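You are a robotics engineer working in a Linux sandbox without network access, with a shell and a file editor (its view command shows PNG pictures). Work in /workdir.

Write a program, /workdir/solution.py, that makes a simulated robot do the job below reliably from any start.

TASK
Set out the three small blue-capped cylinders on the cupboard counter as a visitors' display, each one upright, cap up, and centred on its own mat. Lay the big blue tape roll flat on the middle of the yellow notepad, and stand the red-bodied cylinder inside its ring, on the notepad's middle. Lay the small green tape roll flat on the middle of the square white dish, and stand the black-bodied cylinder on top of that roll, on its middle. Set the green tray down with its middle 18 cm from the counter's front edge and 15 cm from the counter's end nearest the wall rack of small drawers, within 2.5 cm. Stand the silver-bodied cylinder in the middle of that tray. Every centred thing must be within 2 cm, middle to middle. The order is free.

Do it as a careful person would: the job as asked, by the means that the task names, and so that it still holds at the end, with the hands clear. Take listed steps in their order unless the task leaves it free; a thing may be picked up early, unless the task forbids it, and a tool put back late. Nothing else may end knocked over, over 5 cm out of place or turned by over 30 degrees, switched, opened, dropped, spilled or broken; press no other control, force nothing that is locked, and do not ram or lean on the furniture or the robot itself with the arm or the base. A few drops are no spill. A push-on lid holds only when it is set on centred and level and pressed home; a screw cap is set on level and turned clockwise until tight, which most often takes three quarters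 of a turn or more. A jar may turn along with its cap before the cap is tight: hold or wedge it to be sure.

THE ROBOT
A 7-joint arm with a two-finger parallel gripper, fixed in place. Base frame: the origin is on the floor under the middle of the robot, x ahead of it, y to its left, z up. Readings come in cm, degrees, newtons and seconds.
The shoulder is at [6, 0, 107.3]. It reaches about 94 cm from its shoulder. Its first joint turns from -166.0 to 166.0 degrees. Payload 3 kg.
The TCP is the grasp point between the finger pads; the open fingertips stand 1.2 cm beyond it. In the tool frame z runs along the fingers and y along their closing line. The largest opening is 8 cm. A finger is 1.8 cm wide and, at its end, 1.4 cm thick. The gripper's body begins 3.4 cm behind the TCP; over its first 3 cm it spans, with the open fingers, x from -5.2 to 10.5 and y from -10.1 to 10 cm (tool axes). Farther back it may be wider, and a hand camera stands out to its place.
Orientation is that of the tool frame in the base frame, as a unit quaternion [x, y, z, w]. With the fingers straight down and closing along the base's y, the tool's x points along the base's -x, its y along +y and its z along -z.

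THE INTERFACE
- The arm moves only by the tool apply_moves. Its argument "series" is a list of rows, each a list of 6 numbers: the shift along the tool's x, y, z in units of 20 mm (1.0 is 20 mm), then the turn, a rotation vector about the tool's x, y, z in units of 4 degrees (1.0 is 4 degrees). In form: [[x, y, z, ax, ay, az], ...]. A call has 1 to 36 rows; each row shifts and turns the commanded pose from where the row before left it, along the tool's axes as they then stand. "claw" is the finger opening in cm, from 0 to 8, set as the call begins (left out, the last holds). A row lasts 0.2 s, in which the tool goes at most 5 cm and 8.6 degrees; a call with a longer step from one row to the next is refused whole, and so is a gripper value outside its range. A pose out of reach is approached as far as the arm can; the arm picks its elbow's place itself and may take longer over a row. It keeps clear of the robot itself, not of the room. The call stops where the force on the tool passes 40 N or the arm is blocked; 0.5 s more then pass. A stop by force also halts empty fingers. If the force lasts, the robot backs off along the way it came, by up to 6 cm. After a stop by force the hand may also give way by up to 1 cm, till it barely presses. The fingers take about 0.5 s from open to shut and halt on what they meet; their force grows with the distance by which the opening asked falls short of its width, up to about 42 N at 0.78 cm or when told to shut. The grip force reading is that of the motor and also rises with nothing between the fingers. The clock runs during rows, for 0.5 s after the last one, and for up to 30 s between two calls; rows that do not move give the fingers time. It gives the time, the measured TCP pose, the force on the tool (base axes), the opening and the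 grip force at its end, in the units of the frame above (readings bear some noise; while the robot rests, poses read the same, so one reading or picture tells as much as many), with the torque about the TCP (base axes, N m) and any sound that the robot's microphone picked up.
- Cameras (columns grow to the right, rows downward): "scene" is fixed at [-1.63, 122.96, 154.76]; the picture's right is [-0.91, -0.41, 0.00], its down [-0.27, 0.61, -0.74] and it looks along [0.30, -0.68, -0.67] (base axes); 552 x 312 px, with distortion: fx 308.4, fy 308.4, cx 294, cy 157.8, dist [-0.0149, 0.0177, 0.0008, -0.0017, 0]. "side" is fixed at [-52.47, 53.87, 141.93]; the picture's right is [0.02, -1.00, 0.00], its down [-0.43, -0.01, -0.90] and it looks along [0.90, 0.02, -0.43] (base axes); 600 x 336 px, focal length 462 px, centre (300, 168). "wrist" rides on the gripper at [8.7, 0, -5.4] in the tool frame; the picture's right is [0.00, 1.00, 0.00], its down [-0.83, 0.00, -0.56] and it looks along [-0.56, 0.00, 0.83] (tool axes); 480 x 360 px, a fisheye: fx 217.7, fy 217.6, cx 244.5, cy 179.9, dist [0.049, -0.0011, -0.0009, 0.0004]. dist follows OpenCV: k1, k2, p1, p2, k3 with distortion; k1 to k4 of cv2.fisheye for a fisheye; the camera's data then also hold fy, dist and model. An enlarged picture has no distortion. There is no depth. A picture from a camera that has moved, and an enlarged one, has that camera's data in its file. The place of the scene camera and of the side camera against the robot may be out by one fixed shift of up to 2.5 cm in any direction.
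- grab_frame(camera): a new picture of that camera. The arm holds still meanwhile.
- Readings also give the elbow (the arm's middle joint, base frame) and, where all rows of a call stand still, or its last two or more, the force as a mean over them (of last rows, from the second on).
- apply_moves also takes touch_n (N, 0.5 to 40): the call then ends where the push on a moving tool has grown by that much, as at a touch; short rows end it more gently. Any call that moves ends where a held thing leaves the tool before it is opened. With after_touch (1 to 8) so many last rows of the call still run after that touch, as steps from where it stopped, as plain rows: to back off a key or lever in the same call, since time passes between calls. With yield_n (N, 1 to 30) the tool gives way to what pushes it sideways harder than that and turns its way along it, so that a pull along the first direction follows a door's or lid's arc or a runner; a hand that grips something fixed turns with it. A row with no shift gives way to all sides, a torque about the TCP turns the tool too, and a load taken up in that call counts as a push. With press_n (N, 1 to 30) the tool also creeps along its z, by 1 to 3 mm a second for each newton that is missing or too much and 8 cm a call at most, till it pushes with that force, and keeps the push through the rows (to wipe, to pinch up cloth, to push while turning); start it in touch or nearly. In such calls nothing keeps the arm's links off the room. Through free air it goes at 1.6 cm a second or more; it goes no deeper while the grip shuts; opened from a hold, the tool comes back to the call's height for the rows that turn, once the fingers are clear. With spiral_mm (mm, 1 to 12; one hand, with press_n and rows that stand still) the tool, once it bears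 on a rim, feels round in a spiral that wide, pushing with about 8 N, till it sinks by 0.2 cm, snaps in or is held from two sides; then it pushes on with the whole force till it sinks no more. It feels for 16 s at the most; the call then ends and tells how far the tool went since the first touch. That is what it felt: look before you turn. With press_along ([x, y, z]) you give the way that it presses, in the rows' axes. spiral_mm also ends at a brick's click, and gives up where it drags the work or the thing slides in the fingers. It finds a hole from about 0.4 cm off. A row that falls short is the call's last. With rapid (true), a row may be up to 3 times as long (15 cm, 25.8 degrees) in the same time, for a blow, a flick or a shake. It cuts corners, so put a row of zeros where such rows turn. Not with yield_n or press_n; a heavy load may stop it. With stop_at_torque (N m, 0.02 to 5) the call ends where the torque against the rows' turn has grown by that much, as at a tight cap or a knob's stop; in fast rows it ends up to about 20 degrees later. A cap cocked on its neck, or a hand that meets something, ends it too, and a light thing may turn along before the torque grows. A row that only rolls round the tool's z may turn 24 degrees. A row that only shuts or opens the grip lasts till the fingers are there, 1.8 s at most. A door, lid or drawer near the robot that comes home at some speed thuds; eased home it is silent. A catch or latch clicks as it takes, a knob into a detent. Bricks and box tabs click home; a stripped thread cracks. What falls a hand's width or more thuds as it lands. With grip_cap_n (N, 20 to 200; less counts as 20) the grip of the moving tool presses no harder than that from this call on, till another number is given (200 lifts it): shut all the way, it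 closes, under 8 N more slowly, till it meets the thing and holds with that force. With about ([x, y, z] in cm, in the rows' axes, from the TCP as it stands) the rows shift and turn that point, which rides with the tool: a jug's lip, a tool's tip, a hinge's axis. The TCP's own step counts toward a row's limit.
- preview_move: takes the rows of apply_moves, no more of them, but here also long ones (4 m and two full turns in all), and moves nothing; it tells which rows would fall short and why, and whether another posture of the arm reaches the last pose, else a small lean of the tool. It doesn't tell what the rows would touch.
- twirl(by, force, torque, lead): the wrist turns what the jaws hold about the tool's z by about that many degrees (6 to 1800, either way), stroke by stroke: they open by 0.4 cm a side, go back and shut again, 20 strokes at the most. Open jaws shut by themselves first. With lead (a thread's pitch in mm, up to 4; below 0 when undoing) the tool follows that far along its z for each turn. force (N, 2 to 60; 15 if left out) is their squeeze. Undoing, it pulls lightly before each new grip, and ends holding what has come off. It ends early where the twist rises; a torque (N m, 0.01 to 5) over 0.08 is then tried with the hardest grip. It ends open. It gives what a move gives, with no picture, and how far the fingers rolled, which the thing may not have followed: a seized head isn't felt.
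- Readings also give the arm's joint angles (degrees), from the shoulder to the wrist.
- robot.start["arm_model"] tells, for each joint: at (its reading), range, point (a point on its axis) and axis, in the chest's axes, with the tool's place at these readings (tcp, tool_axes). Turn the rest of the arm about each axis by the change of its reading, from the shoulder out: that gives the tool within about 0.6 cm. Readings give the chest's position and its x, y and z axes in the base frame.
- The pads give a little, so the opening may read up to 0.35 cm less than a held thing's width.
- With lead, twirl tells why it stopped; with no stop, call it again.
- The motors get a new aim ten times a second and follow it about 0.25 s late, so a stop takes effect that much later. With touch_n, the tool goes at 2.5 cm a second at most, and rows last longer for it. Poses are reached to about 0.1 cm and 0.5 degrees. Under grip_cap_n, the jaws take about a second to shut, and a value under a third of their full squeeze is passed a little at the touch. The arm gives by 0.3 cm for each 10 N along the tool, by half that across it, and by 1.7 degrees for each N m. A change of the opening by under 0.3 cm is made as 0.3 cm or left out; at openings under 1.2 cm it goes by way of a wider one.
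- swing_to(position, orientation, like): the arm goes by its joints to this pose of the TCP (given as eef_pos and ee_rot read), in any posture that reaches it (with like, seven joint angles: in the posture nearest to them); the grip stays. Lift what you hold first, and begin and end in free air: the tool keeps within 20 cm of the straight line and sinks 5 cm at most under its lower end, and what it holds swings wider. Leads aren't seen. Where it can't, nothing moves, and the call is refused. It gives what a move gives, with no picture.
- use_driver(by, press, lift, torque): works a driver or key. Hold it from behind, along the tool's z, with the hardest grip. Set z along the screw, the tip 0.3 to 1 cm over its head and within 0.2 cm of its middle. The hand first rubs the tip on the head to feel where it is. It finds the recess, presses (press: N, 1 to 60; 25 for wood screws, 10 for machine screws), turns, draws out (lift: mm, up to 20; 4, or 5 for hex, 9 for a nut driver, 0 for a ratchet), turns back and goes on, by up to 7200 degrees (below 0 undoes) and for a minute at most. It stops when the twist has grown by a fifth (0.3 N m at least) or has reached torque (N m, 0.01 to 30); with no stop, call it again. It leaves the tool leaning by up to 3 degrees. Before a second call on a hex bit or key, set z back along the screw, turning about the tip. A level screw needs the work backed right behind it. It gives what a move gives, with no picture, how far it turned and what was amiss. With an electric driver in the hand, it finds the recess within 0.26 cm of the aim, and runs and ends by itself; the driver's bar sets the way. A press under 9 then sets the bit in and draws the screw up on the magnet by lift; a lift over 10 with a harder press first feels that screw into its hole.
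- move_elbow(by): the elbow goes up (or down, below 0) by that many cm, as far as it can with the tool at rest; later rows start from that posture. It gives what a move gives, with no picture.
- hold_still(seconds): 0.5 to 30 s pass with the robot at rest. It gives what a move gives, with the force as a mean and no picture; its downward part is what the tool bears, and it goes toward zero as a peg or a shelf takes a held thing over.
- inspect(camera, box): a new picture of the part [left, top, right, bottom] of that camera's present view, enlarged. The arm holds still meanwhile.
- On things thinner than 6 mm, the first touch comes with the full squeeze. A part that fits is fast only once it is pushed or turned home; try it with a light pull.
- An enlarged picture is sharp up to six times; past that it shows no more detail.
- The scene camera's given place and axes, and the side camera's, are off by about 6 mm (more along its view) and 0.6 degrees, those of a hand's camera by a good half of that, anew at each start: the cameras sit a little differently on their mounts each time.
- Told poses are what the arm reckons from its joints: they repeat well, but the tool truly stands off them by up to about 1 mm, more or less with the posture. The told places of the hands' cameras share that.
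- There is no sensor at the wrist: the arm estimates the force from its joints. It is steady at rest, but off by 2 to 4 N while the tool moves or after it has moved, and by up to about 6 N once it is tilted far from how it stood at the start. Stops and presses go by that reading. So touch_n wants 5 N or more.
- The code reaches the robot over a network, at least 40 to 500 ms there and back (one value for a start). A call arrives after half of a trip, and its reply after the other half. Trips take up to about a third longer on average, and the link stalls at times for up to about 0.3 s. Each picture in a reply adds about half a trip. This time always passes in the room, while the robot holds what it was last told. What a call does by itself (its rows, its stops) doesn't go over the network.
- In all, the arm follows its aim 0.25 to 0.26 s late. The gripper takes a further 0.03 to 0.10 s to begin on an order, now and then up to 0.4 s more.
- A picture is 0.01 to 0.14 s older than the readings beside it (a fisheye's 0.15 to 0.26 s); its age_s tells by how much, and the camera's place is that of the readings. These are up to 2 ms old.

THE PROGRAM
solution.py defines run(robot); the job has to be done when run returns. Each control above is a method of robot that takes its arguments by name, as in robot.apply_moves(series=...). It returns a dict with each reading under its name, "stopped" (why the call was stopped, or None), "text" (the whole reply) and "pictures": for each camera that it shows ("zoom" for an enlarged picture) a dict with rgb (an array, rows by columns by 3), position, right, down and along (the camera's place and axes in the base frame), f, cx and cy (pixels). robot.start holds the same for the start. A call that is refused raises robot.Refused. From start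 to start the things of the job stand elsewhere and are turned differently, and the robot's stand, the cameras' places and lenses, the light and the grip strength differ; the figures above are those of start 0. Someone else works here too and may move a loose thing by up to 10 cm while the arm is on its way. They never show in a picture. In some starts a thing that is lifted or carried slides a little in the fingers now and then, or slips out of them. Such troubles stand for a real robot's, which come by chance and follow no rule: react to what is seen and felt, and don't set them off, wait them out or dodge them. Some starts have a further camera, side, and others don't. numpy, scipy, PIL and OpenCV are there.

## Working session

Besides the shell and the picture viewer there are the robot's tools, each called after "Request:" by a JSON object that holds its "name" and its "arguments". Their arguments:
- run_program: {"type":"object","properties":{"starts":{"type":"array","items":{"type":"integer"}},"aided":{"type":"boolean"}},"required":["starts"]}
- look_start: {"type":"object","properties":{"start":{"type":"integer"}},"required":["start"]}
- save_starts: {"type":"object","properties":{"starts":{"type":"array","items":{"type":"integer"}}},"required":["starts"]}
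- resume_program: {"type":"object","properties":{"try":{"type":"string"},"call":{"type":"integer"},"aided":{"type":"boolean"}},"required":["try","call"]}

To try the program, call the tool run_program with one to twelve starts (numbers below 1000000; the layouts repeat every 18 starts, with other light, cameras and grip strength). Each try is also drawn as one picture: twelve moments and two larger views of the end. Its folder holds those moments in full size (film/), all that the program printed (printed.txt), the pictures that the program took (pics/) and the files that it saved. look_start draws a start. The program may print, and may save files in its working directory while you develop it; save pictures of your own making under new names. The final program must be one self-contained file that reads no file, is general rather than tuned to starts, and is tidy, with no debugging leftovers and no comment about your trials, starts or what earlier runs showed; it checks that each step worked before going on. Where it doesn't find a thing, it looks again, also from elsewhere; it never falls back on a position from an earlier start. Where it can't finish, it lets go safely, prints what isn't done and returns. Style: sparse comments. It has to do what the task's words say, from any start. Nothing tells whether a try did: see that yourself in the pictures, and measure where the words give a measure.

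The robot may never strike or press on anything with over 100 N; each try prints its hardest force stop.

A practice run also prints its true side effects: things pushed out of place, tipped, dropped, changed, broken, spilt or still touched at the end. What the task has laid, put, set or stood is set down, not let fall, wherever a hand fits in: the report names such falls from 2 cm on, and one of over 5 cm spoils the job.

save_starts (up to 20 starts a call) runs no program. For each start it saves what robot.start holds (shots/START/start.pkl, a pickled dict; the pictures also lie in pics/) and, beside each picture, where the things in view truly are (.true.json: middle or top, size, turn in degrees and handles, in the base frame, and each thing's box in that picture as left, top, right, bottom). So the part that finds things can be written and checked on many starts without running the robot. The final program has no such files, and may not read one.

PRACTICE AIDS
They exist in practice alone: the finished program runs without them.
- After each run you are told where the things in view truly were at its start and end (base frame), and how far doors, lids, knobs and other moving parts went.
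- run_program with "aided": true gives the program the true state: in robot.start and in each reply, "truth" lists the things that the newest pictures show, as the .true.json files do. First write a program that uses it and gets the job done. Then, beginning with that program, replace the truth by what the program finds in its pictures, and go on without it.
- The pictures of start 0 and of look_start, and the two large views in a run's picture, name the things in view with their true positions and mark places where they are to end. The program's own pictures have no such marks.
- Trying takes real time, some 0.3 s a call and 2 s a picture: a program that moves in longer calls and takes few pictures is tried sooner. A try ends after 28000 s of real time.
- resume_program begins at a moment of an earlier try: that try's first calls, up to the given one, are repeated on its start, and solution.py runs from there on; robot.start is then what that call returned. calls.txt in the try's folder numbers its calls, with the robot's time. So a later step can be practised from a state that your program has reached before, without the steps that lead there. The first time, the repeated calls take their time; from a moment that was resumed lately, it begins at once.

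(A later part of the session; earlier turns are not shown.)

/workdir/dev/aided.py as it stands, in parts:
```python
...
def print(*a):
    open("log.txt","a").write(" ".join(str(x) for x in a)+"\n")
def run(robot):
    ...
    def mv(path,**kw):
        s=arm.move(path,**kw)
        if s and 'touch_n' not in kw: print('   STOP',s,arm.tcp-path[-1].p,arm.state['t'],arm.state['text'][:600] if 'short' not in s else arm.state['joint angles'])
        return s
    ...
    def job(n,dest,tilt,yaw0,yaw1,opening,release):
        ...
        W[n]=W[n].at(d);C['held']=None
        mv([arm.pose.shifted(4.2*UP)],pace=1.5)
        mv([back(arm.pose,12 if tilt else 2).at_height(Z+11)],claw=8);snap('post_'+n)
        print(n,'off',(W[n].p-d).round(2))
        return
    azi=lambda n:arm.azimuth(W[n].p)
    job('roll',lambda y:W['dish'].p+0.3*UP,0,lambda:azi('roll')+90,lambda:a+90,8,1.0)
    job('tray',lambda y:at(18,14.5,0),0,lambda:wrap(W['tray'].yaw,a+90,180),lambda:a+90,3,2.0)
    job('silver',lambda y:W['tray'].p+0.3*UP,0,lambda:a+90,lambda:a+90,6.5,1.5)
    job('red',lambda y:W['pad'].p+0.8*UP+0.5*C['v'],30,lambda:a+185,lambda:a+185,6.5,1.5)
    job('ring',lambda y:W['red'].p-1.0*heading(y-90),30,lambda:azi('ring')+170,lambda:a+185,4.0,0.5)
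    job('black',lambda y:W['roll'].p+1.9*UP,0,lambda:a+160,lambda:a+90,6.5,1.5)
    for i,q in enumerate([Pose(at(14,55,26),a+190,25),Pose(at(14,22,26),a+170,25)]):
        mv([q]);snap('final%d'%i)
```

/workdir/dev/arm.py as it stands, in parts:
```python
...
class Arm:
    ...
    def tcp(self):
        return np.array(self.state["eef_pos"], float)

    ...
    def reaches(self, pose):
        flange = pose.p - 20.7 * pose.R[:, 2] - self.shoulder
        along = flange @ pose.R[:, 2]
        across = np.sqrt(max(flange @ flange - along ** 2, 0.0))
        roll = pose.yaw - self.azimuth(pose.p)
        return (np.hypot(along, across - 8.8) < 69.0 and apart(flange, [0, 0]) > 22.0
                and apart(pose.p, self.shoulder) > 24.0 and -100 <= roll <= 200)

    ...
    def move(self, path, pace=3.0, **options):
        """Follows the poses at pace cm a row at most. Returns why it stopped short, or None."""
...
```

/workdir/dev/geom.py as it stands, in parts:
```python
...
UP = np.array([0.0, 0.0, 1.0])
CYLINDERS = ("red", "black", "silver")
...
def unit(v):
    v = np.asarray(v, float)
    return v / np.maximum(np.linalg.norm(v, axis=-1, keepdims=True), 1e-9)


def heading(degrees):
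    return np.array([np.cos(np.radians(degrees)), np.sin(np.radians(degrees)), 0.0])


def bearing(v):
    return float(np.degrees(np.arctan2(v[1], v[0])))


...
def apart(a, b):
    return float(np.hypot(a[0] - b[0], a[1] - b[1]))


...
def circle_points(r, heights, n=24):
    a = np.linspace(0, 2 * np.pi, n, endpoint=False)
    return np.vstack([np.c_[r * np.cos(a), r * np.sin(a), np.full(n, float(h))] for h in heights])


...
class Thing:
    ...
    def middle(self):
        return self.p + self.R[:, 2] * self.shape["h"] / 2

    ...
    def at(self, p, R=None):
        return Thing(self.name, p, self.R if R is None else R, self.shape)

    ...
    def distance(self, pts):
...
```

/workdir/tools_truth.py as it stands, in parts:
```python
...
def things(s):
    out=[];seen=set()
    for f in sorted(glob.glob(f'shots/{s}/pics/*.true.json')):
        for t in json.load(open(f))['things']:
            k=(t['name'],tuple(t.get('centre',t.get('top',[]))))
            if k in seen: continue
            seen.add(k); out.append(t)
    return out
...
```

```bash
cd /workdir && cp dev/aided.py dev/aided2.py && python3 - <<'E'
s=open('/workdir/dev/aided2.py').read()
s=s.replace("        s=arm.move(path,**kw)\n","        s=arm.move(path,**kw);print('      J',arm.state['joint angles'],arm.tcp.round(),round(path[-1].yaw))\n")
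s=s.replace("    job('silver'","""    r=robot.move_elbow(by=10);print('elbow',r['joint angles'],r['elbow'],r['stopped'],r['t'],r['eef_pos']);arm.state=r
    j=r['joint angles'];like=[j[0]+j[2],j[1],0,j[3],0,j[5],j[6]]
    r=robot.swing_to(position=r['eef_pos'],orientation=r['ee_rot'],like=like);print('swing',r['text']);arm.state=r
    job('silver'""")
open('/workdir/dev/aided2.py','w').write(s)
E
cat dev/geom.py dev/arm.py dev/aided2.py > solution.py
```

```text
(no output)
```

Request:
{"name": "run_program", "arguments": {"starts": [25], "aided": true}}

```text
start 25: the program ran to its end; ended at 218 s after 112 calls; force stops 0; side effects: none; picture: runs/007_start25/film.png
truly, at the start (base frame, cm): masking tape middle [1.3, 59.5, 90.7], turned 130.0 degrees; notepad middle [46.0, 67.2, 89.9], turned -45.0 degrees; finished large-bore cylinder middle [26.2, 48.8, 90.7], turned -135.0 degrees; insulating tape middle [42.3, 37.9, 90.4], turned -116.0 degrees; weighing dish top [10.6, 46.7, 89.8], turned 113.0 degrees; finished small-bore cylinder middle [18.4, 56.6, 90.7], turned -135.0 degrees; finished goods tray middle [57.1, 42.0, 90.2], turned -45.0 degrees; cupboard counter top [24.7, 53.0, 89.5], turned -135.0 degrees; finished large-bore cylinder middle [17.7, 41.7, 90.7], turned -135.0 degrees; finished goods tray top [57.1, 42.0, 89.8], turned -45.0 degrees; weighing dish middle [10.6, 46.7, 90.0], turned 113.0 degrees; cylinder cap middle [17.7, 41.7, 92.0], turned -135.0 degrees; cylinder cap middle [18.4, 56.6, 92.0], turned -135.0 degrees; sponge middle [-4.9, 72.8, 91.1]; cylinder cap middle [26.2, 48.8, 92.0], turned -135.0 degrees
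truly, at the end (base frame, cm): masking tape middle [46.3, 66.9, 91.5], turned 95.0 degrees; notepad middle [46.0, 67.2, 89.9], turned -45.0 degrees; finished large-bore cylinder middle [45.5, 67.6, 91.5], turned -135.0 degrees; insulating tape middle [10.7, 46.7, 90.7], turned -117.0 degrees; weighing dish top [10.6, 46.7, 89.8], turned 113.0 degrees; finished small-bore cylinder middle [10.5, 46.8, 92.9], turned 155.0 degrees; finished goods tray middle [44.4, 28.0, 90.2], turned -45.0 degrees; cupboard counter top [24.7, 53.0, 89.5], turned -135.0 degrees; finished large-bore cylinder middle [44.5, 28.0, 91.0], turned -134.0 degrees; finished goods tray top [44.4, 28.0, 89.8], turned -45.0 degrees; cylinder cap middle [44.5, 28.0, 92.3], turned -134.0 degrees; batch card middle [28.3, 35.4, 89.7], its own corners [[21.1, 37.2, 89.5], [30.1, 28.2, 89.5], [35.5, 33.6, 89.5], [26.5, 42.5, 89.5]], 100% lying open; cylinder cap middle [10.5, 46.8, 94.2], turned 155.0 degrees; weighing dish middle [10.6, 46.7, 90.0], turned 113.0 degrees; bolts drawer middle [65.7, 57.6, 114.1], slid to 0.0 (shut 0.0, open 10.5); pistons drawer middle [59.0, 64.2, 114.1], slid to 0.0 (shut 0.0, open 10.5)
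truly, parts that move: bolts drawer slides from 0 (shut) to 105 (open) mm: 0 at the start, 0 to 0 on the way, 0 at the end; pistons drawer slides from 0 (shut) to 105 (open) mm: 0 at the start, 0 to 0 on the way, 0 at the end; rework drawer slides from 0 (shut) to 105 (open) mm: 0 at the start, 0 to 0 on the way, 0 at the end; springs drawer slides from 0 (shut) to 105 (open) mm: 0 at the start, 0 to 0 on the way, 0 at the end
```

```bash
cd /workdir && grep  " J \|elbow \|swing\|joint an\|eef_pos\|STOP" runs/007_start25/log.txt | cut -c1-130 | awk 'NR<34 || NR%2==0'
```

```text
      J [161.2, -50.3, -29.8, 120.5, -25.6, 100.2, 28.7] [ -3.  33. 130.] 106
      J [109.0, -71.2, -35.6, 126.0, -50.5, 97.3, 32.4] [ 39.  19. 130.] 41
      J [129.8, -42.3, -22.1, 122.8, -26.8, 87.7, 51.7] [  6.  38. 130.] 59
      J [139.1, -16.1, -46.9, 124.0, -34.5, 51.1, -125.7] [ 11.  56. 115.] 235
      J [103.8, -55.9, -44.4, 145.3, -54.8, 65.7, -129.6] [ 36.  30. 115.] 215
      J [141.4, -18.4, -91.2, 127.1, -22.9, 54.8, -72.5] [ 42.  39. 101.] 136
      J [151.3, -21.6, -103.5, 129.4, -28.4, 49.1, -70.0] [42. 38. 96.] 136
      J [156.7, -27.7, -109.8, 129.8, -37.1, 46.7, -63.8] [42. 38. 92.] 136
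      J [148.7, -24.8, -100.4, 129.0, -32.2, 51.1, -67.4] [42. 38. 96.] 136
      J [145.6, 3.6, -56.1, 133.7, 4.0, 44.0, -48.6] [ 6. 51. 96.] 135
      J [136.1, -7.1, -51.8, 141.1, -7.9, 43.6, -44.6] [11. 47. 96.] 135
      J [136.4, 0.8, -51.9, 142.5, 1.3, 37.0, -51.4] [11. 47. 92.] 135
      J [136.0, 1.4, -51.5, 143.1, 1.6, 35.9, -52.0] [11. 47. 92.] 135
      J [134.0, -6.5, -49.8, 141.4, -7.5, 42.8, -45.3] [11. 47. 96.] 135
      J [133.3, -9.2, -46.7, 136.3, -8.4, 50.5, -42.8] [  9.  48. 100.] 135
      J [95.1, 25.4, -61.2, 109.9, 25.6, 60.0, -112.1] [ 52.  39. 101.] 135
      J [90.8, 30.3, -56.9, 111.9, 31.0, 54.7, -116.2] [53. 38. 95.] 135
      J [87.5, 33.4, -52.4, 112.8, 34.1, 50.7, -118.0] [53. 38. 91.] 135
      J [90.4, 29.6, -56.4, 111.8, 30.0, 54.9, -115.6] [53. 38. 96.] 135
      J [100.8, -24.2, -59.6, 150.5, -29.2, 46.2, -70.7] [36. 28. 96.] 135
      J [97.2, -26.0, -64.0, 149.1, -32.0, 47.8, -76.3] [40. 24. 96.] 135
      J [103.5, -18.4, -72.1, 151.3, -29.1, 38.0, -79.0] [40. 24. 92.] 135
      J [105.7, -16.9, -74.1, 151.0, -27.8, 37.2, -80.3] [40. 24. 91.] 135
      J [97.5, -24.1, -64.3, 149.2, -30.9, 46.3, -77.6] [40. 24. 95.] 135
      J [94.5, -30.9, -55.8, 146.8, -31.1, 55.9, -73.8] [ 39.  25. 100.] 135
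elbow [70.7, -21.0, -32.8, 148.0, -14.7, 50.6, -86.3] [8.6, -6.1, 139.3] None 90.2 [38.85, 25.5, 100.5]
swing t: 91.7
eef_pos: [38.86, 25.48, 100.48]
joint angles: [46.0, -17.9, -8.2, 148.4, -3.3, 49.3, -95.0]
      J [60.6, -14.2, 14.9, 144.3, 4.8, 49.8, -63.4] [ 17.  42. 100.] 135
      J [59.5, -9.2, 15.1, 148.3, 3.4, 40.6, -63.0] [18. 42. 95.] 135
      J [59.0, -3.5, 15.5, 149.9, 2.1, 33.2, -62.1] [18. 42. 91.] 135
      J [59.1, -9.4, 15.4, 147.9, 3.9, 41.6, -63.4] [18. 42. 96.] 135
      J [44.2, -3.5, -0.8, 141.3, -0.2, 42.1, -91.7] [40. 32. 96.] 135
      J [40.4, 1.5, -4.1, 141.9, 0.0, 36.5, -98.6] [44. 28. 92.] 135
      J [39.8, -2.8, -3.8, 140.5, 0.3, 42.2, -99.6] [44. 28. 96.] 135
      J [55.3, -12.4, 11.6, 152.9, -31.1, 12.1, -133.4] [ 24.  46. 100.] 230
      J [48.7, 8.2, 12.2, 140.8, -73.0, 7.2, -98.9] [26. 49. 91.] 230
      J [42.0, 16.2, 17.0, 125.5, -43.8, 12.1, -131.8] [36. 56. 96.] 230
      J [44.6, 41.5, 16.8, 90.8, -37.2, 22.5, -144.0] [46. 67. 93.] 230
      J [42.4, 38.9, 19.7, 91.2, -35.4, 24.8, -146.6] [46. 67. 96.] 230
      J [45.7, -3.6, 44.5, 144.3, -5.6, 8.6, -168.4] [  6.  55. 101.] 265
      J [60.6, 17.6, 22.4, 131.5, -62.3, 4.9, -123.2] [ 6. 59. 92.] 265
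      J [33.6, 22.0, 21.0, 118.0, -38.0, 13.9, -144.1] [43. 56. 96.] 230
      J [36.6, 40.9, 20.9, 93.1, -37.3, 21.7, -149.0] [50. 64. 93.] 230
      J [35.5, 37.9, 22.7, 93.6, -36.4, 24.0, -150.0] [50. 64. 96.] 230
      J [38.7, 11.1, 41.3, 117.6, -8.9, 54.6, -120.5] [ 17.  56. 101.] 205
      J [43.4, 21.1, 35.1, 120.4, -17.4, 43.1, -115.6] [18. 57. 91.] 205
      J [51.1, 3.2, 38.4, 133.7, -2.4, 43.8, -43.7] [ 6. 51. 96.] 135
      J [48.4, -1.8, 36.1, 142.0, 1.7, 39.7, -51.8] [11. 47. 94.] 135
      J [48.8, -6.9, 35.5, 140.5, 6.1, 45.2, -55.1] [11. 47. 98.] 135
      J [58.1, -16.3, 25.7, 129.6, -7.3, 43.4, -146.4] [ 13.  54. 116.] 235
```

```bash
cd /workdir && cat > colstat.py <<'E'
import pickle,glob,numpy as np,cv2,sys
exec(open('dev/geom.py').read())
def proj(c,P):
    d=(P-c['position'])@np.array([c['right'],c['down'],c['along']]).T
    r=np.hypot(d[:,0],d[:,1]);t=np.arctan2(r,d[:,2]);k=c['dist']
    td=t*(1+k[0]*t**2+k[1]*t**4+k[2]*t**6+k[3]*t**8)
    return np.c_[c['cx']+c['f']*td*d[:,0]/r,c['cy']+c['fy']*td*d[:,1]/r]
res={}
for f in sorted(glob.glob('runs/00[56]*/views.pkl')):
    V=pickle.load(open(f,'rb'));info=[]
    for v in V:
        rgb=cv2.GaussianBlur(v['pic']['rgb'].astype(np.float32),(0,0),1)
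        px=rgb[20:300:3,60:420:3].reshape(-1,3);g=px[(px.min(1)>0.6*px.max(1))&(px.max(1)>70)]
        wb=np.median(g/g.mean(1,keepdims=True),0);lev=np.median(g.mean(1));rgb=rgb/wb/lev
        info.append(np.r_[wb,lev/100])
        if v['tag'] not in('survey3','survey2','pre_ring','pre_red','pre_roll','dest_ring','post_ring','dest_red','dest_black','pre_tray','dest_roll','post_silver','pre_black'):continue
        W={n:Thing(n,*x) for n,x in v['W'].items()}
        def add(k,P):
            uv=proj(v['pic'],P).round().astype(int);ok=(uv[:,0]>60)&(uv[:,0]<420)&(uv[:,1]>3)&(uv[:,1]<235)
            if ok.mean()>0.7: res.setdefault(k,[]).append(np.median(rgb[uv[ok,1],uv[ok,0]],0))
        for n in CYLINDERS:
            add('cap',W[n].p+circle_points(1.4,[2.9]))
            d=v['pic']['position']-W[n].p
            if np.hypot(*d[:2])>0.45*d[2] and W[n].p[2]<89.9:
                a=bearing(d);add(n,np.array([W[n].p+2*heading(a+b)+1.1*UP for b in range(-50,51,10)]))
        add('ring',W['ring'].p+circle_points(4.9,[2.5]));add('core',W['ring'].p+circle_points(3.95,[2.5]))
        add('roll',W['roll'].p+circle_points(2.55,[1.9]));add('tray',W['tray'].p+circle_points(4,[0.3]));add('pad',W['pad'].p+circle_points(8,[0.8]))
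        add('binding',W['pad'].p+np.c_[np.full(9,13.9),np.linspace(-8,8,9),np.full(9,.8)]@W['pad'].R.T)
        if v['tag'] in('survey3','dest_roll'):add('dish',W['dish'].p+circle_points(2,[0.3]));add('counter',W['dish'].p+circle_points(7,[0]))
    info=np.array(info);print(f[5:16],info.mean(0).round(2),info.std(0).round(3))
for k,c in res.items():
    c=np.array(c);mx=c.max(1);hsv=cv2.cvtColor(c[None].astype(np.float32),cv2.COLOR_RGB2HSV)[0]
    hsv[:,0]=np.where(hsv[:,0]>300,hsv[:,0]-360,hsv[:,0])
    print('%8s'%k,len(c),np.median(c,0).round(2),*['%s %s'%(n,np.percentile(hsv[:,i],[2,50,98]).round(2 if i else 0)) for i,n in enumerate('HSV')])
E
python3 colstat.py; python3 - <<'E'
import pickle,cv2,numpy as np,glob
ims=[]
for f in sorted(glob.glob('/workdir/runs/006*/views.pkl')):
    V=pickle.load(open(f,'rb'))
    a=[v for v in V if v['tag']=='dest_roll'][0]['pic']['rgb'][:200,130:370,::-1]
    b=[v for v in V if v['tag']=='survey3'][0]['pic']['rgb'][160:260,200:320,::-1]
    ims.append(np.vstack([a,cv2.resize(b,(240,200),interpolation=cv2.INTER_CUBIC)]))
cv2.imwrite('/workdir/pics/a.png',np.vstack([np.hstack(ims[:5]),np.hstack(ims[5:])]))
E
```

```text
005_start5/ [0.9  1.   1.09 1.37] [0.053 0.036 0.089 0.083]
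006_start18 [0.95 1.   1.05 1.37] [0.054 0.032 0.086 0.108]
006_start19 [0.95 1.   1.05 1.22] [0.004 0.002 0.006 0.099]
006_start20 [0.93 1.02 1.04 1.25] [0.055 0.033 0.087 0.107]
006_start21 [0.93 0.99 1.08 1.18] [0.059 0.036 0.095 0.093]
006_start22 [0.9  1.01 1.09 1.07] [0.057 0.038 0.095 0.09 ]
006_start24 [0.94 1.02 1.04 1.38] [0.052 0.032 0.084 0.098]
006_start25 [0.88 1.01 1.12 1.21] [0.003 0.002 0.003 0.078]
006_start26 [0.93 1.01 1.05 1.39] [0.052 0.033 0.084 0.113]
006_start27 [0.94 1.01 1.04 1.52] [0.052 0.033 0.085 0.096]
006_start28 [0.89 1.   1.11 1.29] [0.054 0.036 0.089 0.103]
     cap 135 [0.11 0.23 0.76] H [228. 230. 233.] S [0.58 0.85 0.92] V [0.66 0.76 1.1 ]
     red 25 [0.81 0.26 0.3 ] H [-24.  -4.  -2.] S [0.57 0.65 0.78] V [0.63 0.81 1.  ]
   black 46 [0.19 0.2  0.22] H [175. 221. 249.] S [0.02 0.11 0.65] V [0.11 0.22 0.48]
  silver 18 [0.62 0.62 0.65] H [203. 236. 257.] S [0.03 0.05 0.08] V [0.59 0.65 0.76]
    ring 42 [0.41 0.53 0.84] H [220. 223. 226.] S [0.33 0.52 0.63] V [0.72 0.84 0.93]
    core 42 [0.65 0.63 0.73] H [  1. 243. 292.] S [0.07 0.16 0.32] V [0.58 0.76 0.89]
    roll 37 [0.35 0.57 0.36] H [ 83. 123. 133.] S [0.27 0.39 0.49] V [0.5  0.57 0.66]
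    tray 41 [0.37 0.65 0.44] H [133. 135. 139.] S [0.38 0.45 0.47] V [0.57 0.65 0.74]
     pad 35 [1.15 1.08 0.67] H [46. 51. 66.] S [0.04 0.43 0.46] V [1.01 1.15 1.25]
 binding 16 [0.63 0.47 0.4 ] H [-28.   7.  23.] S [0.08 0.35 0.61] V [0.49 0.63 0.86]
    dish 16 [1.14 1.12 1.1 ] H [19. 29. 53.] S [0.02 0.04 0.05] V [1.07 1.14 1.25]
 counter 13 [0.96 0.98 0.98] H [ 20. 215. 264.] S [0.01 0.02 0.03] V [0.96 0.98 1.14]
```

View /workdir/pics/a.png

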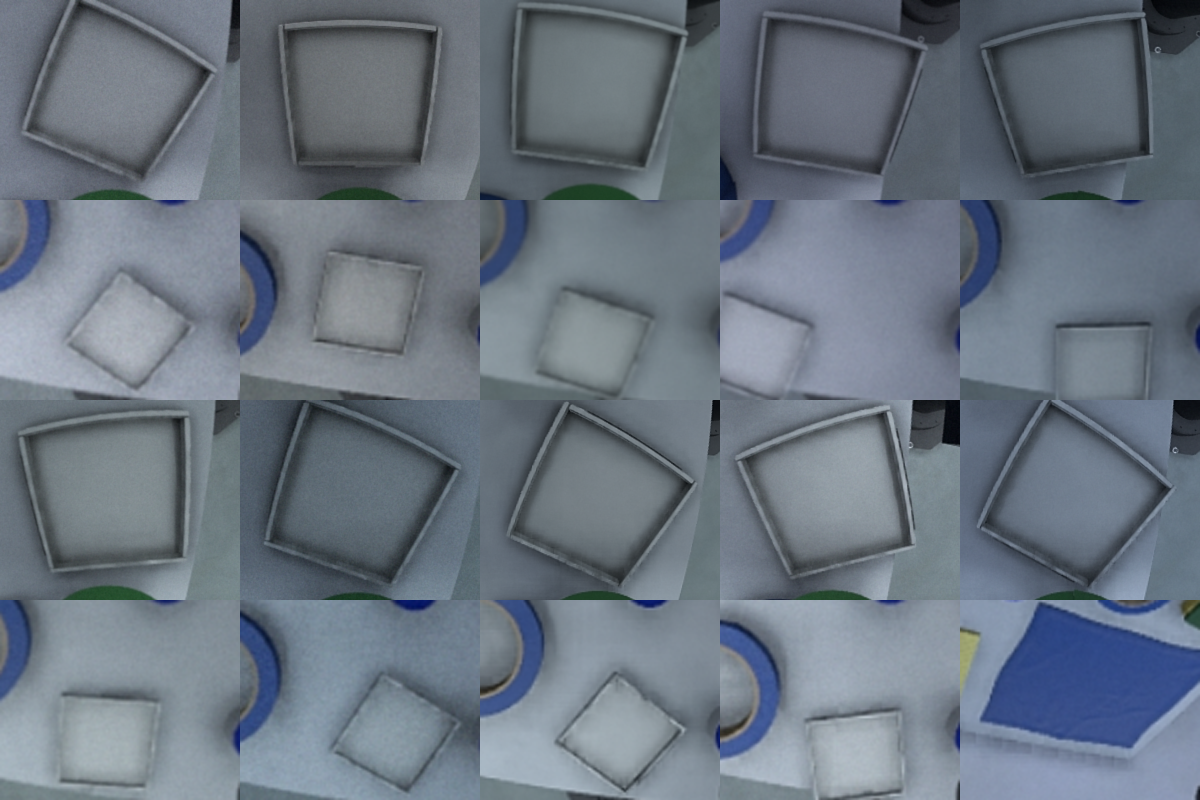

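```bash
cd /workdir && cat > dev/view.py <<'E'


class Camera:
    """The wrist camera: its lens, its colour cast and the error of its mount."""

    def __init__(self, picture):
        self.f = np.array([picture["f"], picture["fy"]])
        self.centre = np.array([picture["cx"], picture["cy"]])
        self.dist = np.array(picture["dist"])
        self.mount = np.zeros(6)
        rows, columns = picture["rgb"].shape[:2]
        self.size = np.array([columns, rows])
        grid = np.stack(np.meshgrid(np.arange(0.5, columns, 2), np.arange(0.5, rows, 2)), -1)
        self.rays = self.unproject(grid)
        pixels = cv2.blur(picture["rgb"].astype(np.float32), (5, 5))[::4, ::4].reshape(-1, 3)
        self.lens = ndimage.binary_erosion(self.rays[..., 2] > np.cos(np.radians(61)), border_value=1)
        grey = pixels[pixels.min(1) > np.maximum(0.7 * pixels.max(1), 50)]
        grey = grey[grey.mean(1) >= np.median(grey.mean(1))]
        self.cast = np.median(grey / grey.mean(1, keepdims=True), 0)

    def bend(self, angle):
        return angle * (1 + sum(k * angle ** (2 * i + 2) for i, k in enumerate(self.dist)))

    def project(self, d):
        r = np.maximum(np.hypot(d[..., 0], d[..., 1]), 1e-9)
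        bent = self.bend(np.minimum(np.arctan2(r, d[..., 2]), 1.7))
        return self.centre + self.f * d[..., :2] * (bent / r)[..., None]

    def unproject(self, uv):
        m = (uv - self.centre) / self.f
        r = np.maximum(np.linalg.norm(m, axis=-1), 1e-9)
        table = np.linspace(0, 1.7, 400)
        angle = np.interp(r, self.bend(table), table)
        return np.concatenate([m * (np.sin(angle) / r)[..., None], np.cos(angle)[..., None]], -1)


def sample(image, uv):
    flat = uv.reshape(-1, 2)
    values = ndimage.map_coordinates(image, [flat[:, 1], flat[:, 0]], order=1, output=np.float32)
    return values.reshape(uv.shape[:-1])


def ramp(x, lo, hi):
    return np.clip((x - lo) / (hi - lo), 0, 1)


class View:
    """One wrist picture, split into maps of how much each pixel has of each colour."""

    def __init__(self, camera, picture, tcp, axes, gap):
        self.camera = camera
        self.told_p = np.array(picture["position"], float)
        self.told_R = np.array([picture["right"], picture["down"], picture["along"]], float).T
        self.free = self.past_hand(tcp, axes, gap)
        rgb = cv2.GaussianBlur(picture["rgb"].astype(np.float32), (0, 0), 0.7) / camera.cast
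        rgb /= np.percentile(rgb.max(2)[self.free > 0], 75)
        r, g, b = np.moveaxis(rgb.astype(np.float32), 2, 0)
        top = np.maximum(np.maximum(r, g), b)
        scale = top + 0.15
        self.maps = {
            "blue": ramp((b - np.maximum(r, g)) / scale, 0.06, 0.24),
            "cap": ramp((b - np.maximum(r, g)) / scale, 0.25, 0.50),
            "green": ramp((g - np.maximum(r, b)) / scale, 0.06, 0.20),
            "warm": ramp((r - b) / scale, 0.06, 0.28),
            "yellow": ramp((np.minimum(r, g) - b) / scale, 0.06, 0.28),
            "red": ramp((r - np.maximum(g, b)) / scale, 0.15, 0.40),
            "tint": ramp((top - np.minimum(np.minimum(r, g), b)) / scale, 0.13, 0.25),
            "light": np.log((r + g + b) / 3 + 0.1)}

    def past_hand(self, tcp, axes, gap):
        origin = (self.told_p - tcp) @ axes
        rays = self.camera.rays @ self.told_R.T @ axes
        boxes = [([-2.4, -10.2, -11.0], [1.9, 10.2, -3.4])]
        for lo, hi, z0, z1 in ((0, 1.45, -0.6, 1.2), (0.9, 2.0, -1.5, -0.6), (1.1, 2.55, -3.4, -1.5)):
            boxes.append(([-0.9, gap / 2 + lo, z0], [0.9, gap / 2 + hi, z1]))
            boxes.append(([-0.9, -gap / 2 - hi, z0], [0.9, -gap / 2 - lo, z1]))
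        free = self.camera.lens.copy()
        inverse = 1 / np.where(np.abs(rays) < 1e-6, 1e-6, rays)
        for lo, hi in boxes:
            a, b = (np.array(lo) - 0.5 - origin) * inverse, (np.array(hi) + 0.5 - origin) * inverse
            enter, leave = np.minimum(a, b).max(-1), np.maximum(a, b).min(-1)
            free &= (enter > leave) | (leave < 0)
        return cv2.resize(free.astype(np.float32), tuple(self.camera.size), interpolation=cv2.INTER_NEAREST)

    def frame(self, mount=None):
        mount = self.camera.mount if mount is None else mount
        return (self.told_p + self.told_R @ mount[:3],
                self.told_R @ Rotation.from_rotvec(np.radians(mount[3:])).as_matrix())

    @property
    def eye(self):
        return self.frame()[0]

    def pixels(self, pts, mount=None):
        eye, R = self.frame(mount)
        return self.camera.project((pts - eye) @ R)

    def on_plane(self, uv, z):
        eye, R = self.frame()
        d = self.camera.unproject(np.asarray(uv, float)) @ R.T
        return eye + d * ((z - eye[2]) / np.minimum(d[..., 2], -0.05))[..., None]

    def look_up(self, key, pts):
        """The map's values at these points, and whether the picture shows them."""
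        uv = self.pixels(pts)
        return sample(self.maps[key], uv), (sample(self.free, uv) > 0.99).astype(np.float32)
E
cat > devlib.py <<'E'
import pickle,glob,sys,time
for f in ('geom','view','fit','find'):
    try: exec(compile(open(f'/workdir/dev/{f}.py').read(),f,'exec'))
    except FileNotFoundError: pass
def load(run):
    L=pickle.load(open(run+'/views.pkl','rb'))
    cam=Camera(L[0]['pic'])
    return cam,L
def mk(cam,v): return View(cam,v['pic'],v['pos'],v['axes'],v['gap'])
def truth(v): return {n:Thing(n,*x) for n,x in v['W'].items()}
E
python3 - <<'E'
import os;os.chdir('/workdir')
exec(open('devlib.py').read())
rows=[]
for run,tag in (('006_start18','survey2'),('006_start21','survey3'),('006_start22','dest_ring'),('006_start27','survey1'),('006_start28','dest_black')):
    cam,L=load('runs/'+run);v=[x for x in L if x['tag']==tag][0];t=time.time();V=mk(cam,v);print(cam.cast,time.time()-t)
    m=V.maps;im=v['pic']['rgb'][...,::-1].copy();im[V.free==0,2]=255
    rows.append(np.hstack([im,(np.dstack([m['blue'],m['green'],m['warm']])*255).astype(np.uint8),(np.dstack([m['cap'],m['tint']*.4,m['red']])*255).astype(np.uint8)]))
cv2.imwrite('pics/a.png',cv2.resize(np.vstack(rows),None,fx=.8,fy=.8,interpolation=cv2.INTER_AREA))
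E
```

```text
[0.94026923 0.9829128  1.0766517 ] 0.037430524826049805
[0.9209855 0.9696529 1.108355 ] 0.03615403175354004
[0.8884549 0.9890802 1.1225367] 0.03347206115722656
[0.9309992 0.9932182 1.0757374] 0.03317117691040039
[0.8846555 0.98334   1.1315624] 0.0337066650390625
```

View /workdir/pics/a.png

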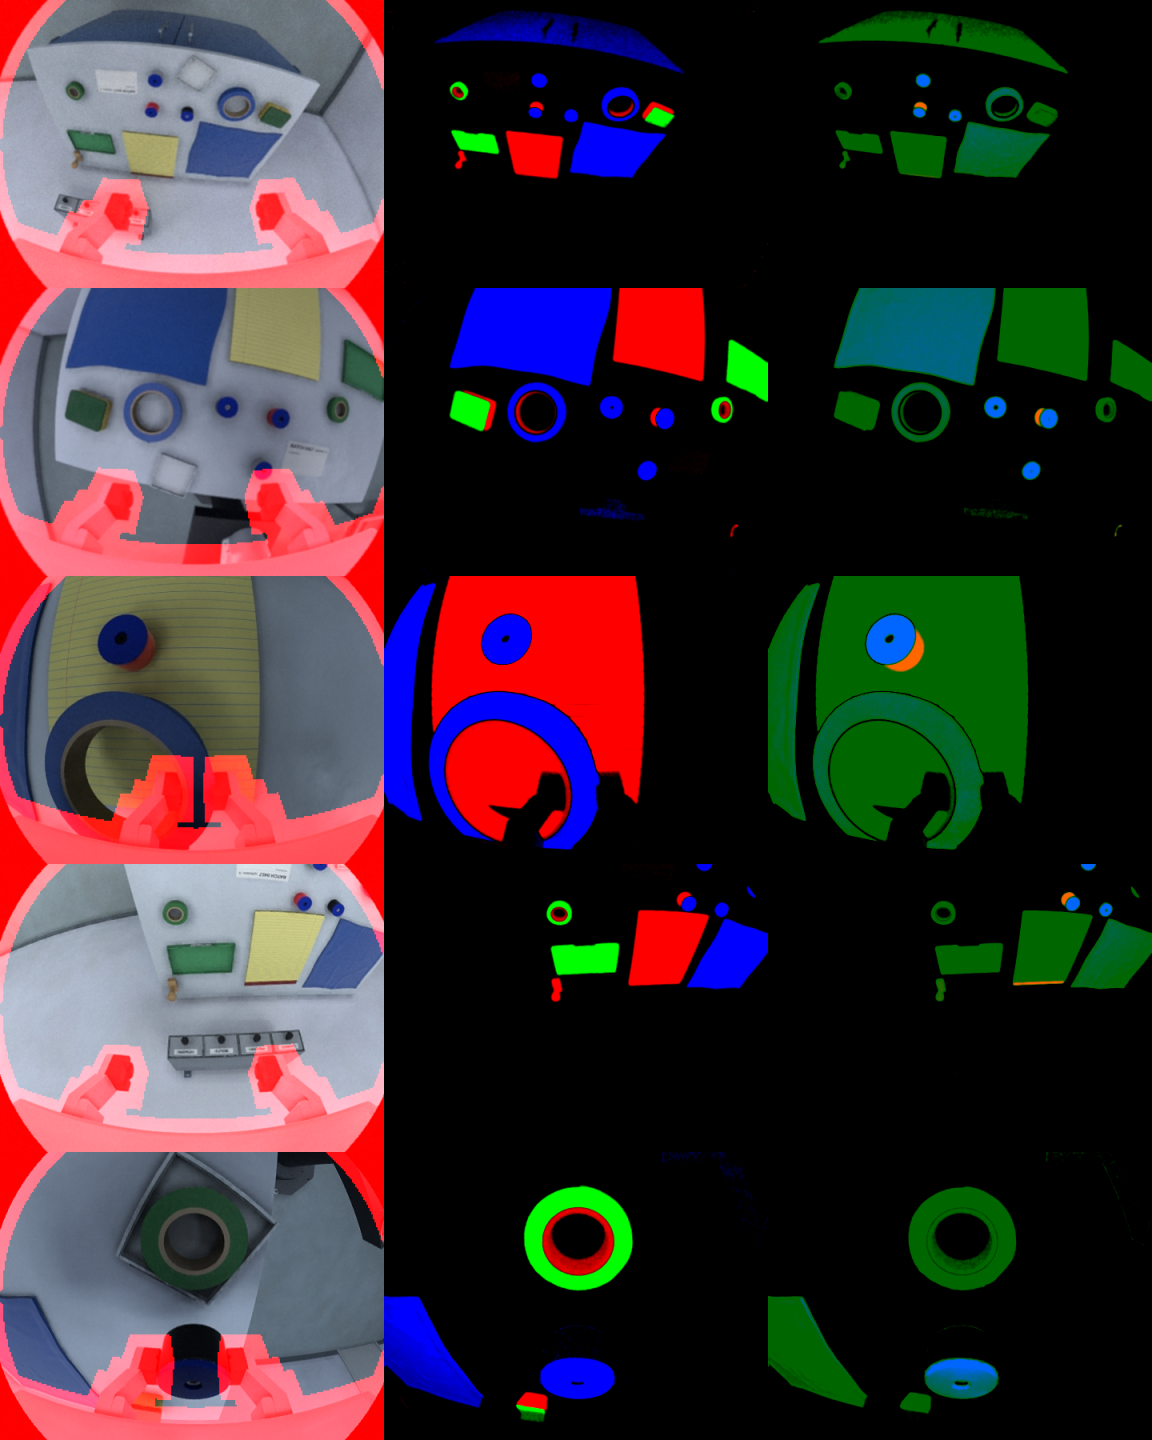

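```bash
cd /workdir && sed -i 's/np.array(lo) - 0.5 - origin/np.array(lo) - 0.3 - origin/; s/np.array(hi) + 0.5 - origin/np.array(hi) + 0.3 - origin/; s/"cap": ramp((b - np.maximum(r, g)) \/ scale, 0.25, 0.50)/"cap": ramp((b - np.maximum(r, g)) \/ scale, 0.12, 0.52)/' dev/view.py && cat > dev/fit.py <<'E'


CAP = 0.8
COLOURS = dict(ring="blue", roll="green", tray="green", pad="warm", dish="light", red="cap", black="cap", silver="cap")
CORES = dict(ring=4.15, roll=1.9)


def outline(thing, eye):
    """Points on the edge of the thing's colour as seen from eye, in its frame, with the
    outward direction and the side that each belongs to."""
    s = thing.shape
    e = (eye - thing.p) @ thing.R
    if "r" in s:
        out = circle_points(1.0, (0,), 48)
        pts, side = out * s["r"], np.zeros(48, int)
    else:
        half = np.array([*s["half"], 0.0]) - (s["wall"] if thing.name == "dish" else 0)
        along = np.linspace(-0.88, 0.88, 20)[:, None]
        sides = [heading(a).round() for a in (0, 90, 180, 270)]
        pts = np.vstack([(n + along * np.cross(UP, n)) * half for n in sides])
        out, side = np.repeat(sides, 20, 0), np.repeat(np.arange(4), 20)
    low = s["h"] - CAP if thing.name in CYLINDERS else 0.0
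    near, far = (s["h"], low) if e[2] > low else (low, s["h"] - CAP if thing.name in CYLINDERS else s["h"])
    if thing.name == "dish":
        return pts * [1, 1, 0] + s["h"] * UP, out, side
    pts[:, 2] = np.where(((e - pts) * out).sum(1) > 0, far, near)
    if thing.name in CORES:
        return (np.vstack([pts, out * CORES[thing.name] + near * UP]), np.vstack([out, -out]), np.r_[side, side])
    return pts, out, side


def hidden(eye, pts, others):
    """Which of the points lie behind one of the other things."""
    blocked = np.zeros(len(pts), bool)
    way = eye - pts
    length = np.linalg.norm(way, axis=1)
    for other in others:
        s = other.shape
        radius = np.hypot(s.get("r") or np.hypot(*s["half"]), s["h"] / 2) + 0.3
        nearest = ((other.middle - pts) * way).sum(1) / length
        off = np.linalg.norm(pts + way * (nearest / length)[:, None] - other.middle, axis=1)
        ask = (off < radius) & (nearest > -radius) & (pts[:, 2] < other.top - 0.15) & ~blocked
        if ask.any():
            t = np.linspace(np.maximum(nearest[ask] - radius, 0.5), np.maximum(nearest[ask] + radius, 0.5), 24)
            ray = pts[ask] + way[ask] * (t / length[ask])[..., None]
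            blocked[ask] = ((other.distance(ray) < 0.25) & (ray[..., 2] < other.top + 0.15)).any(0)
    return blocked


class Edges:
    """The edges that a view shows within reach (cm) of a thing's expected outline."""

    def __init__(self, view, thing, others, reach):
        eye = view.eye
        local, out, side = outline(thing, eye)
        pts, out = local @ thing.R.T + thing.p, out @ thing.R.T
        uv = view.pixels(pts)
        step = (view.pixels(pts + 0.1 * out) - uv) * 10
        tangent = unit(view.pixels(pts + 0.1 * np.cross(thing.R[:, 2], out)) - uv)
        normal = tangent[:, ::-1] * [1, -1]
        scale = (step * normal).sum(1)
        normal *= np.sign(scale)[:, None]
        scale = np.abs(scale)
        margin = uv[:, None] + normal[:, None] * np.array([-3.0, 0, 3.0])[:, None]
        shown = (sample(view.free, margin).min(1) > 0.99) & (scale > 1.0) & ~hidden(eye, pts, others)
        limit = np.maximum(reach * scale, 2.5)
        span = min(int(limit[shown].max(initial=3)), 40) + 3
        t = np.arange(-span, span + 1.0)
        line = uv[:, None] + normal[:, None] * t[:, None]
        profile = sample(view.maps[COLOURS[thing.name]], line)
        usable = sample(view.free, line) > 0.99
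        least = 0.2
        if thing.name == "dish":
            profile, least = -profile, 0.025
            usable &= sample(view.maps["tint"], line) < 0.3
        drop = np.zeros_like(profile)
        drop[:, 1:-1] = (profile[:, :-2] - profile[:, 2:]) * (usable[:, :-2] & usable[:, 2:])
        pick = np.argmax(drop * (np.abs(t) <= limit[:, None]) * (1 - 0.4 * np.abs(t) / limit[:, None]), 1)
        around = np.clip(pick[:, None] + np.arange(-2, 3), 0, 2 * span)
        near = np.take_along_axis(drop, around, 1)
        weight = np.maximum(near - 0.3 * near.max(1, keepdims=True), 0) + 1e-9
        offset = (t[around] * weight).sum(1) / weight.sum(1)
        found = shown & (near[:, 2] > least)
        self.view, self.local, self.normal = view, local[found], normal[found]
        self.uv = (uv + normal * offset[:, None])[found]
        self.agree = found & (np.abs(offset) < np.maximum(1.8, 0.2 * scale))
        self.shown, self.side = shown, side

    def misses(self, thing, mount=None):
        return ((self.view.pixels(self.local @ thing.R.T + thing.p, mount) - self.uv) * self.normal).sum(1)


def solve(residuals, sigma, rounds=3):
    """Robust least squares from zero with a prior; returns the answer, its covariance and its cost."""
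    x = np.zeros(len(sigma))
    prior = 1 / np.asarray(sigma, float) ** 2
    for _ in range(rounds):
        r = residuals(x)
        J = np.array([(residuals(x + 1e-3 * d) - r) * 1e3 for d in np.eye(len(x))]).T
        step = np.zeros(len(x))
        for _ in range(5):
            e = r + J @ step
            spread = max(0.6, 1.2 * np.median(np.abs(e))) if len(e) else 1.0
            w = 0.5 / (1 + (e / spread) ** 2)
            H = J.T @ (J * w[:, None]) + np.diag(prior)
            step = -np.linalg.solve(H, J.T @ (w * r) + prior * x)
        x = x + step
    return x, np.linalg.inv(H)


def nudged(thing, x, axes=np.eye(3), pivot=None):
    turn = Rotation.from_rotvec(axes @ np.radians(x[3:6])).as_matrix()
    pivot = thing.middle if pivot is None else pivot
    return thing.at(pivot + turn @ (thing.p - pivot) + axes @ x[:3], turn @ thing.R)


FLAT = (5, 5, 1e-3, 1e-3, 1e-3, 15)


def refine(views, thing, others, freedom=FLAT, axes=np.eye(3), pivot=None, reaches=(1.3, 0.7, 0.35)):
    """Fits the thing to its edges. The result tells how much of the outline was in view (shown),
    how much of that lies on an edge (agree) and how uncertain its place is (spread, cm)."""
    start, x = thing, np.zeros(7)
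    sigma = np.r_[freedom, 0.15]
    for reach in reaches:
        edges = [Edges(view, thing, others, reach) for view in views]
        x, cov = solve(lambda y: np.concatenate([e.misses(nudged(start, y, axes, pivot)) + y[6] for e in edges]),
                       sigma, 2)
        thing = nudged(start, x, axes, pivot)
    edges = [Edges(view, thing, others, reaches[-1]) for view in views]
    shown, agree = sum(e.shown.astype(int) for e in edges), sum(e.agree.astype(int) for e in edges)
    side = edges[0].side
    parts = [agree[side == i].sum() / shown[side == i].sum() for i in set(side) if shown[side == i].sum() >= 6]
    thing.shown = float(np.mean(shown > 0))
    thing.agree = min(agree.sum() / max(shown.sum(), 1), min(parts, default=0) + 0.25)
    thing.spread = float(np.sqrt(np.linalg.eigvalsh(cov[:2, :2])[-1]))
    misses = np.concatenate([e.misses(thing) for e in edges])
    thing.misfit = float(np.minimum(np.abs(misses), 3).mean()) if len(misses) else 3.0
    return thing


def calibrate(views, things):
    """Adjusts the camera's mount, the counter's height and the things' places together.
    Returns the things and the change of height."""
    camera, lift = views[0].camera, 0.0
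    for reach in (1.0, 0.5, 0.3):
        edges = [[Edges(v, t, [o for o in things if o is not t], reach) for v in views] for t in things]

        def placed(x):
            return [nudged(t, np.array([a, b, x[6], 0, 0, turn])) for t, (a, b, turn, _) in zip(things, x[7:].reshape(-1, 4))]

        def residuals(x):
            return np.concatenate([e.misses(t, camera.mount + x[:6]) + grow
                                   for t, own, grow in zip(placed(x), edges, x[10::4]) for e in own if len(e.uv)])

        x, _ = solve(residuals, np.r_[[0.3] * 3, [0.4] * 3, 3, [3, 3, 10, 0.5] * len(things)], 1)
        things, camera.mount, lift = placed(x), camera.mount + x[:6], lift + x[6]
    return things, lift
E
python3 - <<'E'
import re
s=open('/workdir/dev/geom.py').read()
s=s.replace('''    @property
    def yaw(self):''','''    @property
    def top(self):
        upright = abs(self.R[2, 2])
        width = self.shape.get("r") or max(self.shape["half"])
        return self.middle[2] + upright * self.shape["h"] / 2 + width * np.sqrt(max(1 - upright ** 2, 0))

    @property
    def yaw(self):''')
open('/workdir/dev/geom.py','w').write(s)
E
cat > t_cal.py <<'E'
exec(open('devlib.py').read())
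np.set_printoptions(precision=2,suppress=True,linewidth=200)
errs={}
for run in sorted(glob.glob('runs/00[56]*')):
    cam,L=load(run);V=[mk(cam,v) for v in L[:5]];T=truth(L[4]);t=time.time()
    rng=np.random.default_rng(0)
    th=[x.at(x.p+np.r_[rng.normal(0,.3,2),0.5]) for n,x in T.items() if n!='dish']
    th,lift=calibrate(V,th)
    print(run,cam.mount,'dz %.2f'%(lift+.5),'err',np.array([apart(x.p,T[x.name].p) for x in th]),'%.1fs'%(time.time()-t))
    if '21' in run or '25' in run: continue
    for v in L[5:]:
        W=truth(v);view=mk(cam,v)
        tag=v['tag'].split('_')
        want={'pre':[tag[-1]],'post':[tag[-1],dict(roll='dish',black='roll',silver='tray',red='pad',ring='red',tray='tray')[tag[-1]]] if tag[0]=='post' else [],'dest':[dict(roll='dish',black='roll',silver='tray',red='pad',ring='red',tray='tray').get(tag[-1])]}.get(tag[0],[])
        for n in want:
            if n==v['held']: continue
            x=W[n].at(W[n].p+np.r_[rng.normal(0,.3,2),lift+.5]);t=time.time()
            r=refine([view],x,[o for k,o in W.items() if k!=n])
            errs.setdefault((v['tag'],n),[]).append([apart(r.p,W[n].p),r.shown,r.agree,r.spread,r.misfit,time.time()-t])
for k,e in errs.items():
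    e=np.array(e);print('%-26s'%str(k),'err mean %.2f max %.2f'%(e[:,0].mean(),e[:,0].max()),'shown min %.2f agree min %.2f spread max %.2f misfit %.2f t %.2f'%(e[:,1].min(),e[:,2].min(),e[:,3].max(),e[:,4].mean(),e[:,5].mean()))
E
python3 t_cal.py
```

```text
runs/005_start5 [-0.02 -0.   -0.38 -0.2  -0.07  0.06] dz 0.06 err [0.2  0.18 0.14 0.12 0.14 0.25 0.38] 0.2s
runs/006_start18 [ 0.27 -0.07  0.03 -0.16 -0.13  0.07] dz -0.10 err [0.34 0.39 0.26 0.27 0.25 0.32 0.37] 0.2s
runs/006_start19 [-0.14  0.02 -0.16 -0.24  0.03 -0.36] dz -0.03 err [0.26 0.28 0.25 0.18 0.21 0.27 0.29] 0.2s
runs/006_start20 [ 0.34  0.15  0.43 -0.36 -0.27  0.07] dz 0.00 err [0.04 0.05 0.06 0.01 0.11 0.04 0.04] 0.2s
runs/006_start21 [ 0.07 -0.21  0.06 -0.34  0.2   0.01] dz -0.00 err [0.26 0.26 0.28 0.24 0.26 0.26 0.31] 0.2s
runs/006_start22 [ 0.05 -0.01 -0.01 -0.2   0.14  0.08] dz 0.10 err [0.11 0.13 0.17 0.13 0.19 0.15 0.14] 0.2s
runs/006_start24 [ 0.32  0.69 -0.78 -0.29  0.06 -0.28] dz 1.22 err [0.7  0.75 0.52 0.71 0.63 0.62 0.59] 0.2s
runs/006_start25 [-0.01 -0.21  0.34  0.08  0.02 -0.16] dz -0.22 err [0.08 0.15 0.13 0.16 0.1  0.12 0.08] 0.2s
runs/006_start26 [ 0.02 -0.01 -0.6  -0.1   0.13  0.16] dz 0.02 err [0.3  0.33 0.23 0.31 0.23 0.26 0.29] 0.2s
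runs/006_start27 [ 0.19 -0.03 -0.16 -0.55  0.03 -0.35] dz -0.07 err [0.3  0.35 0.19 0.3  0.24 0.26 0.2 ] 0.2s
runs/006_start28 [ 0.15 -0.43 -0.48 -0.71  0.07  0.16] dz 0.08 err [0.47 0.36 0.41 0.52 0.41 0.4  0.23] 0.2s
('pre_roll', 'roll')       err mean 0.21 max 0.43 shown min 1.00 agree min 0.81 spread max 0.02 misfit 1.49 t 0.01
('dest_roll', 'dish')      err mean 0.24 max 0.51 shown min 0.97 agree min 1.00 spread max 0.02 misfit 1.06 t 0.01
('post_roll', 'roll')      err mean 0.22 max 0.44 shown min 0.93 agree min 0.80 spread max 0.03 misfit 1.44 t 0.01
('post_roll', 'dish')      err mean 0.31 max 0.64 shown min 0.64 agree min 0.85 spread max 0.03 misfit 0.63 t 0.01
('pre_tray', 'tray')       err mean 0.19 max 0.35 shown min 0.90 agree min 0.25 spread max 0.03 misfit 0.80 t 0.01
('post_tray', 'tray')      err mean 0.23 max 0.55 shown min 0.72 agree min 0.25 spread max 0.06 misfit 0.88 t 0.01
('pre_silver', 'silver')   err mean 0.22 max 0.42 shown min 1.00 agree min 0.81 spread max 0.03 misfit 1.83 t 0.01
('dest_silver', 'tray')    err mean 3.98 max 15.75 shown min 0.00 agree min 0.00 spread max 3.54 misfit 1.98 t 0.01
('post_silver', 'silver')  err mean 0.22 max 0.45 shown min 1.00 agree min 0.98 spread max 0.03 misfit 1.78 t 0.01
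('post_silver', 'tray')    err mean 0.28 max 0.62 shown min 0.75 agree min 0.35 spread max 0.06 misfit 0.82 t 0.01
('pre_red', 'red')         err mean 0.25 max 0.68 shown min 1.00 agree min 1.00 spread max 0.02 misfit 0.69 t 0.01
('dest_red', 'pad')        err mean 0.25 max 0.64 shown min 0.44 agree min 0.25 spread max 0.05 misfit 0.43 t 0.01
('post_red', 'red')        err mean 0.27 max 0.69 shown min 1.00 agree min 0.40 spread max 0.04 misfit 2.07 t 0.01
('post_red', 'pad')        err mean 0.24 max 0.63 shown min 0.59 agree min 0.60 spread max 0.05 misfit 0.27 t 0.01
('pre_ring', 'ring')       err mean 0.27 max 0.64 shown min 0.96 agree min 1.00 spread max 0.02 misfit 0.31 t 0.01
('dest_ring', 'red')       err mean 0.28 max 0.73 shown min 1.00 agree min 0.33 spread max 0.03 misfit 2.58 t 0.01
('post_ring', 'ring')      err mean 0.28 max 0.84 shown min 1.00 agree min 0.64 spread max 0.02 misfit 1.04 t 0.01
('post_ring', 'red')       err mean 0.29 max 0.69 shown min 1.00 agree min 0.71 spread max 0.03 misfit 1.35 t 0.01
('pre_black', 'black')     err mean 0.21 max 0.42 shown min 1.00 agree min 1.00 spread max 0.03 misfit 1.63 t 0.01
('dest_black', 'roll')     err mean 0.23 max 0.53 shown min 1.00 agree min 1.00 spread max 0.01 misfit 1.64 t 0.01
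('post_black', 'black')    err mean 0.22 max 0.44 shown min 1.00 agree min 1.00 spread max 0.03 misfit 1.66 t 0.01
('post_black', 'roll')     err mean 0.23 max 0.47 shown min 0.29 agree min 0.79 spread max 0.06 misfit 0.85 t 0.01
```

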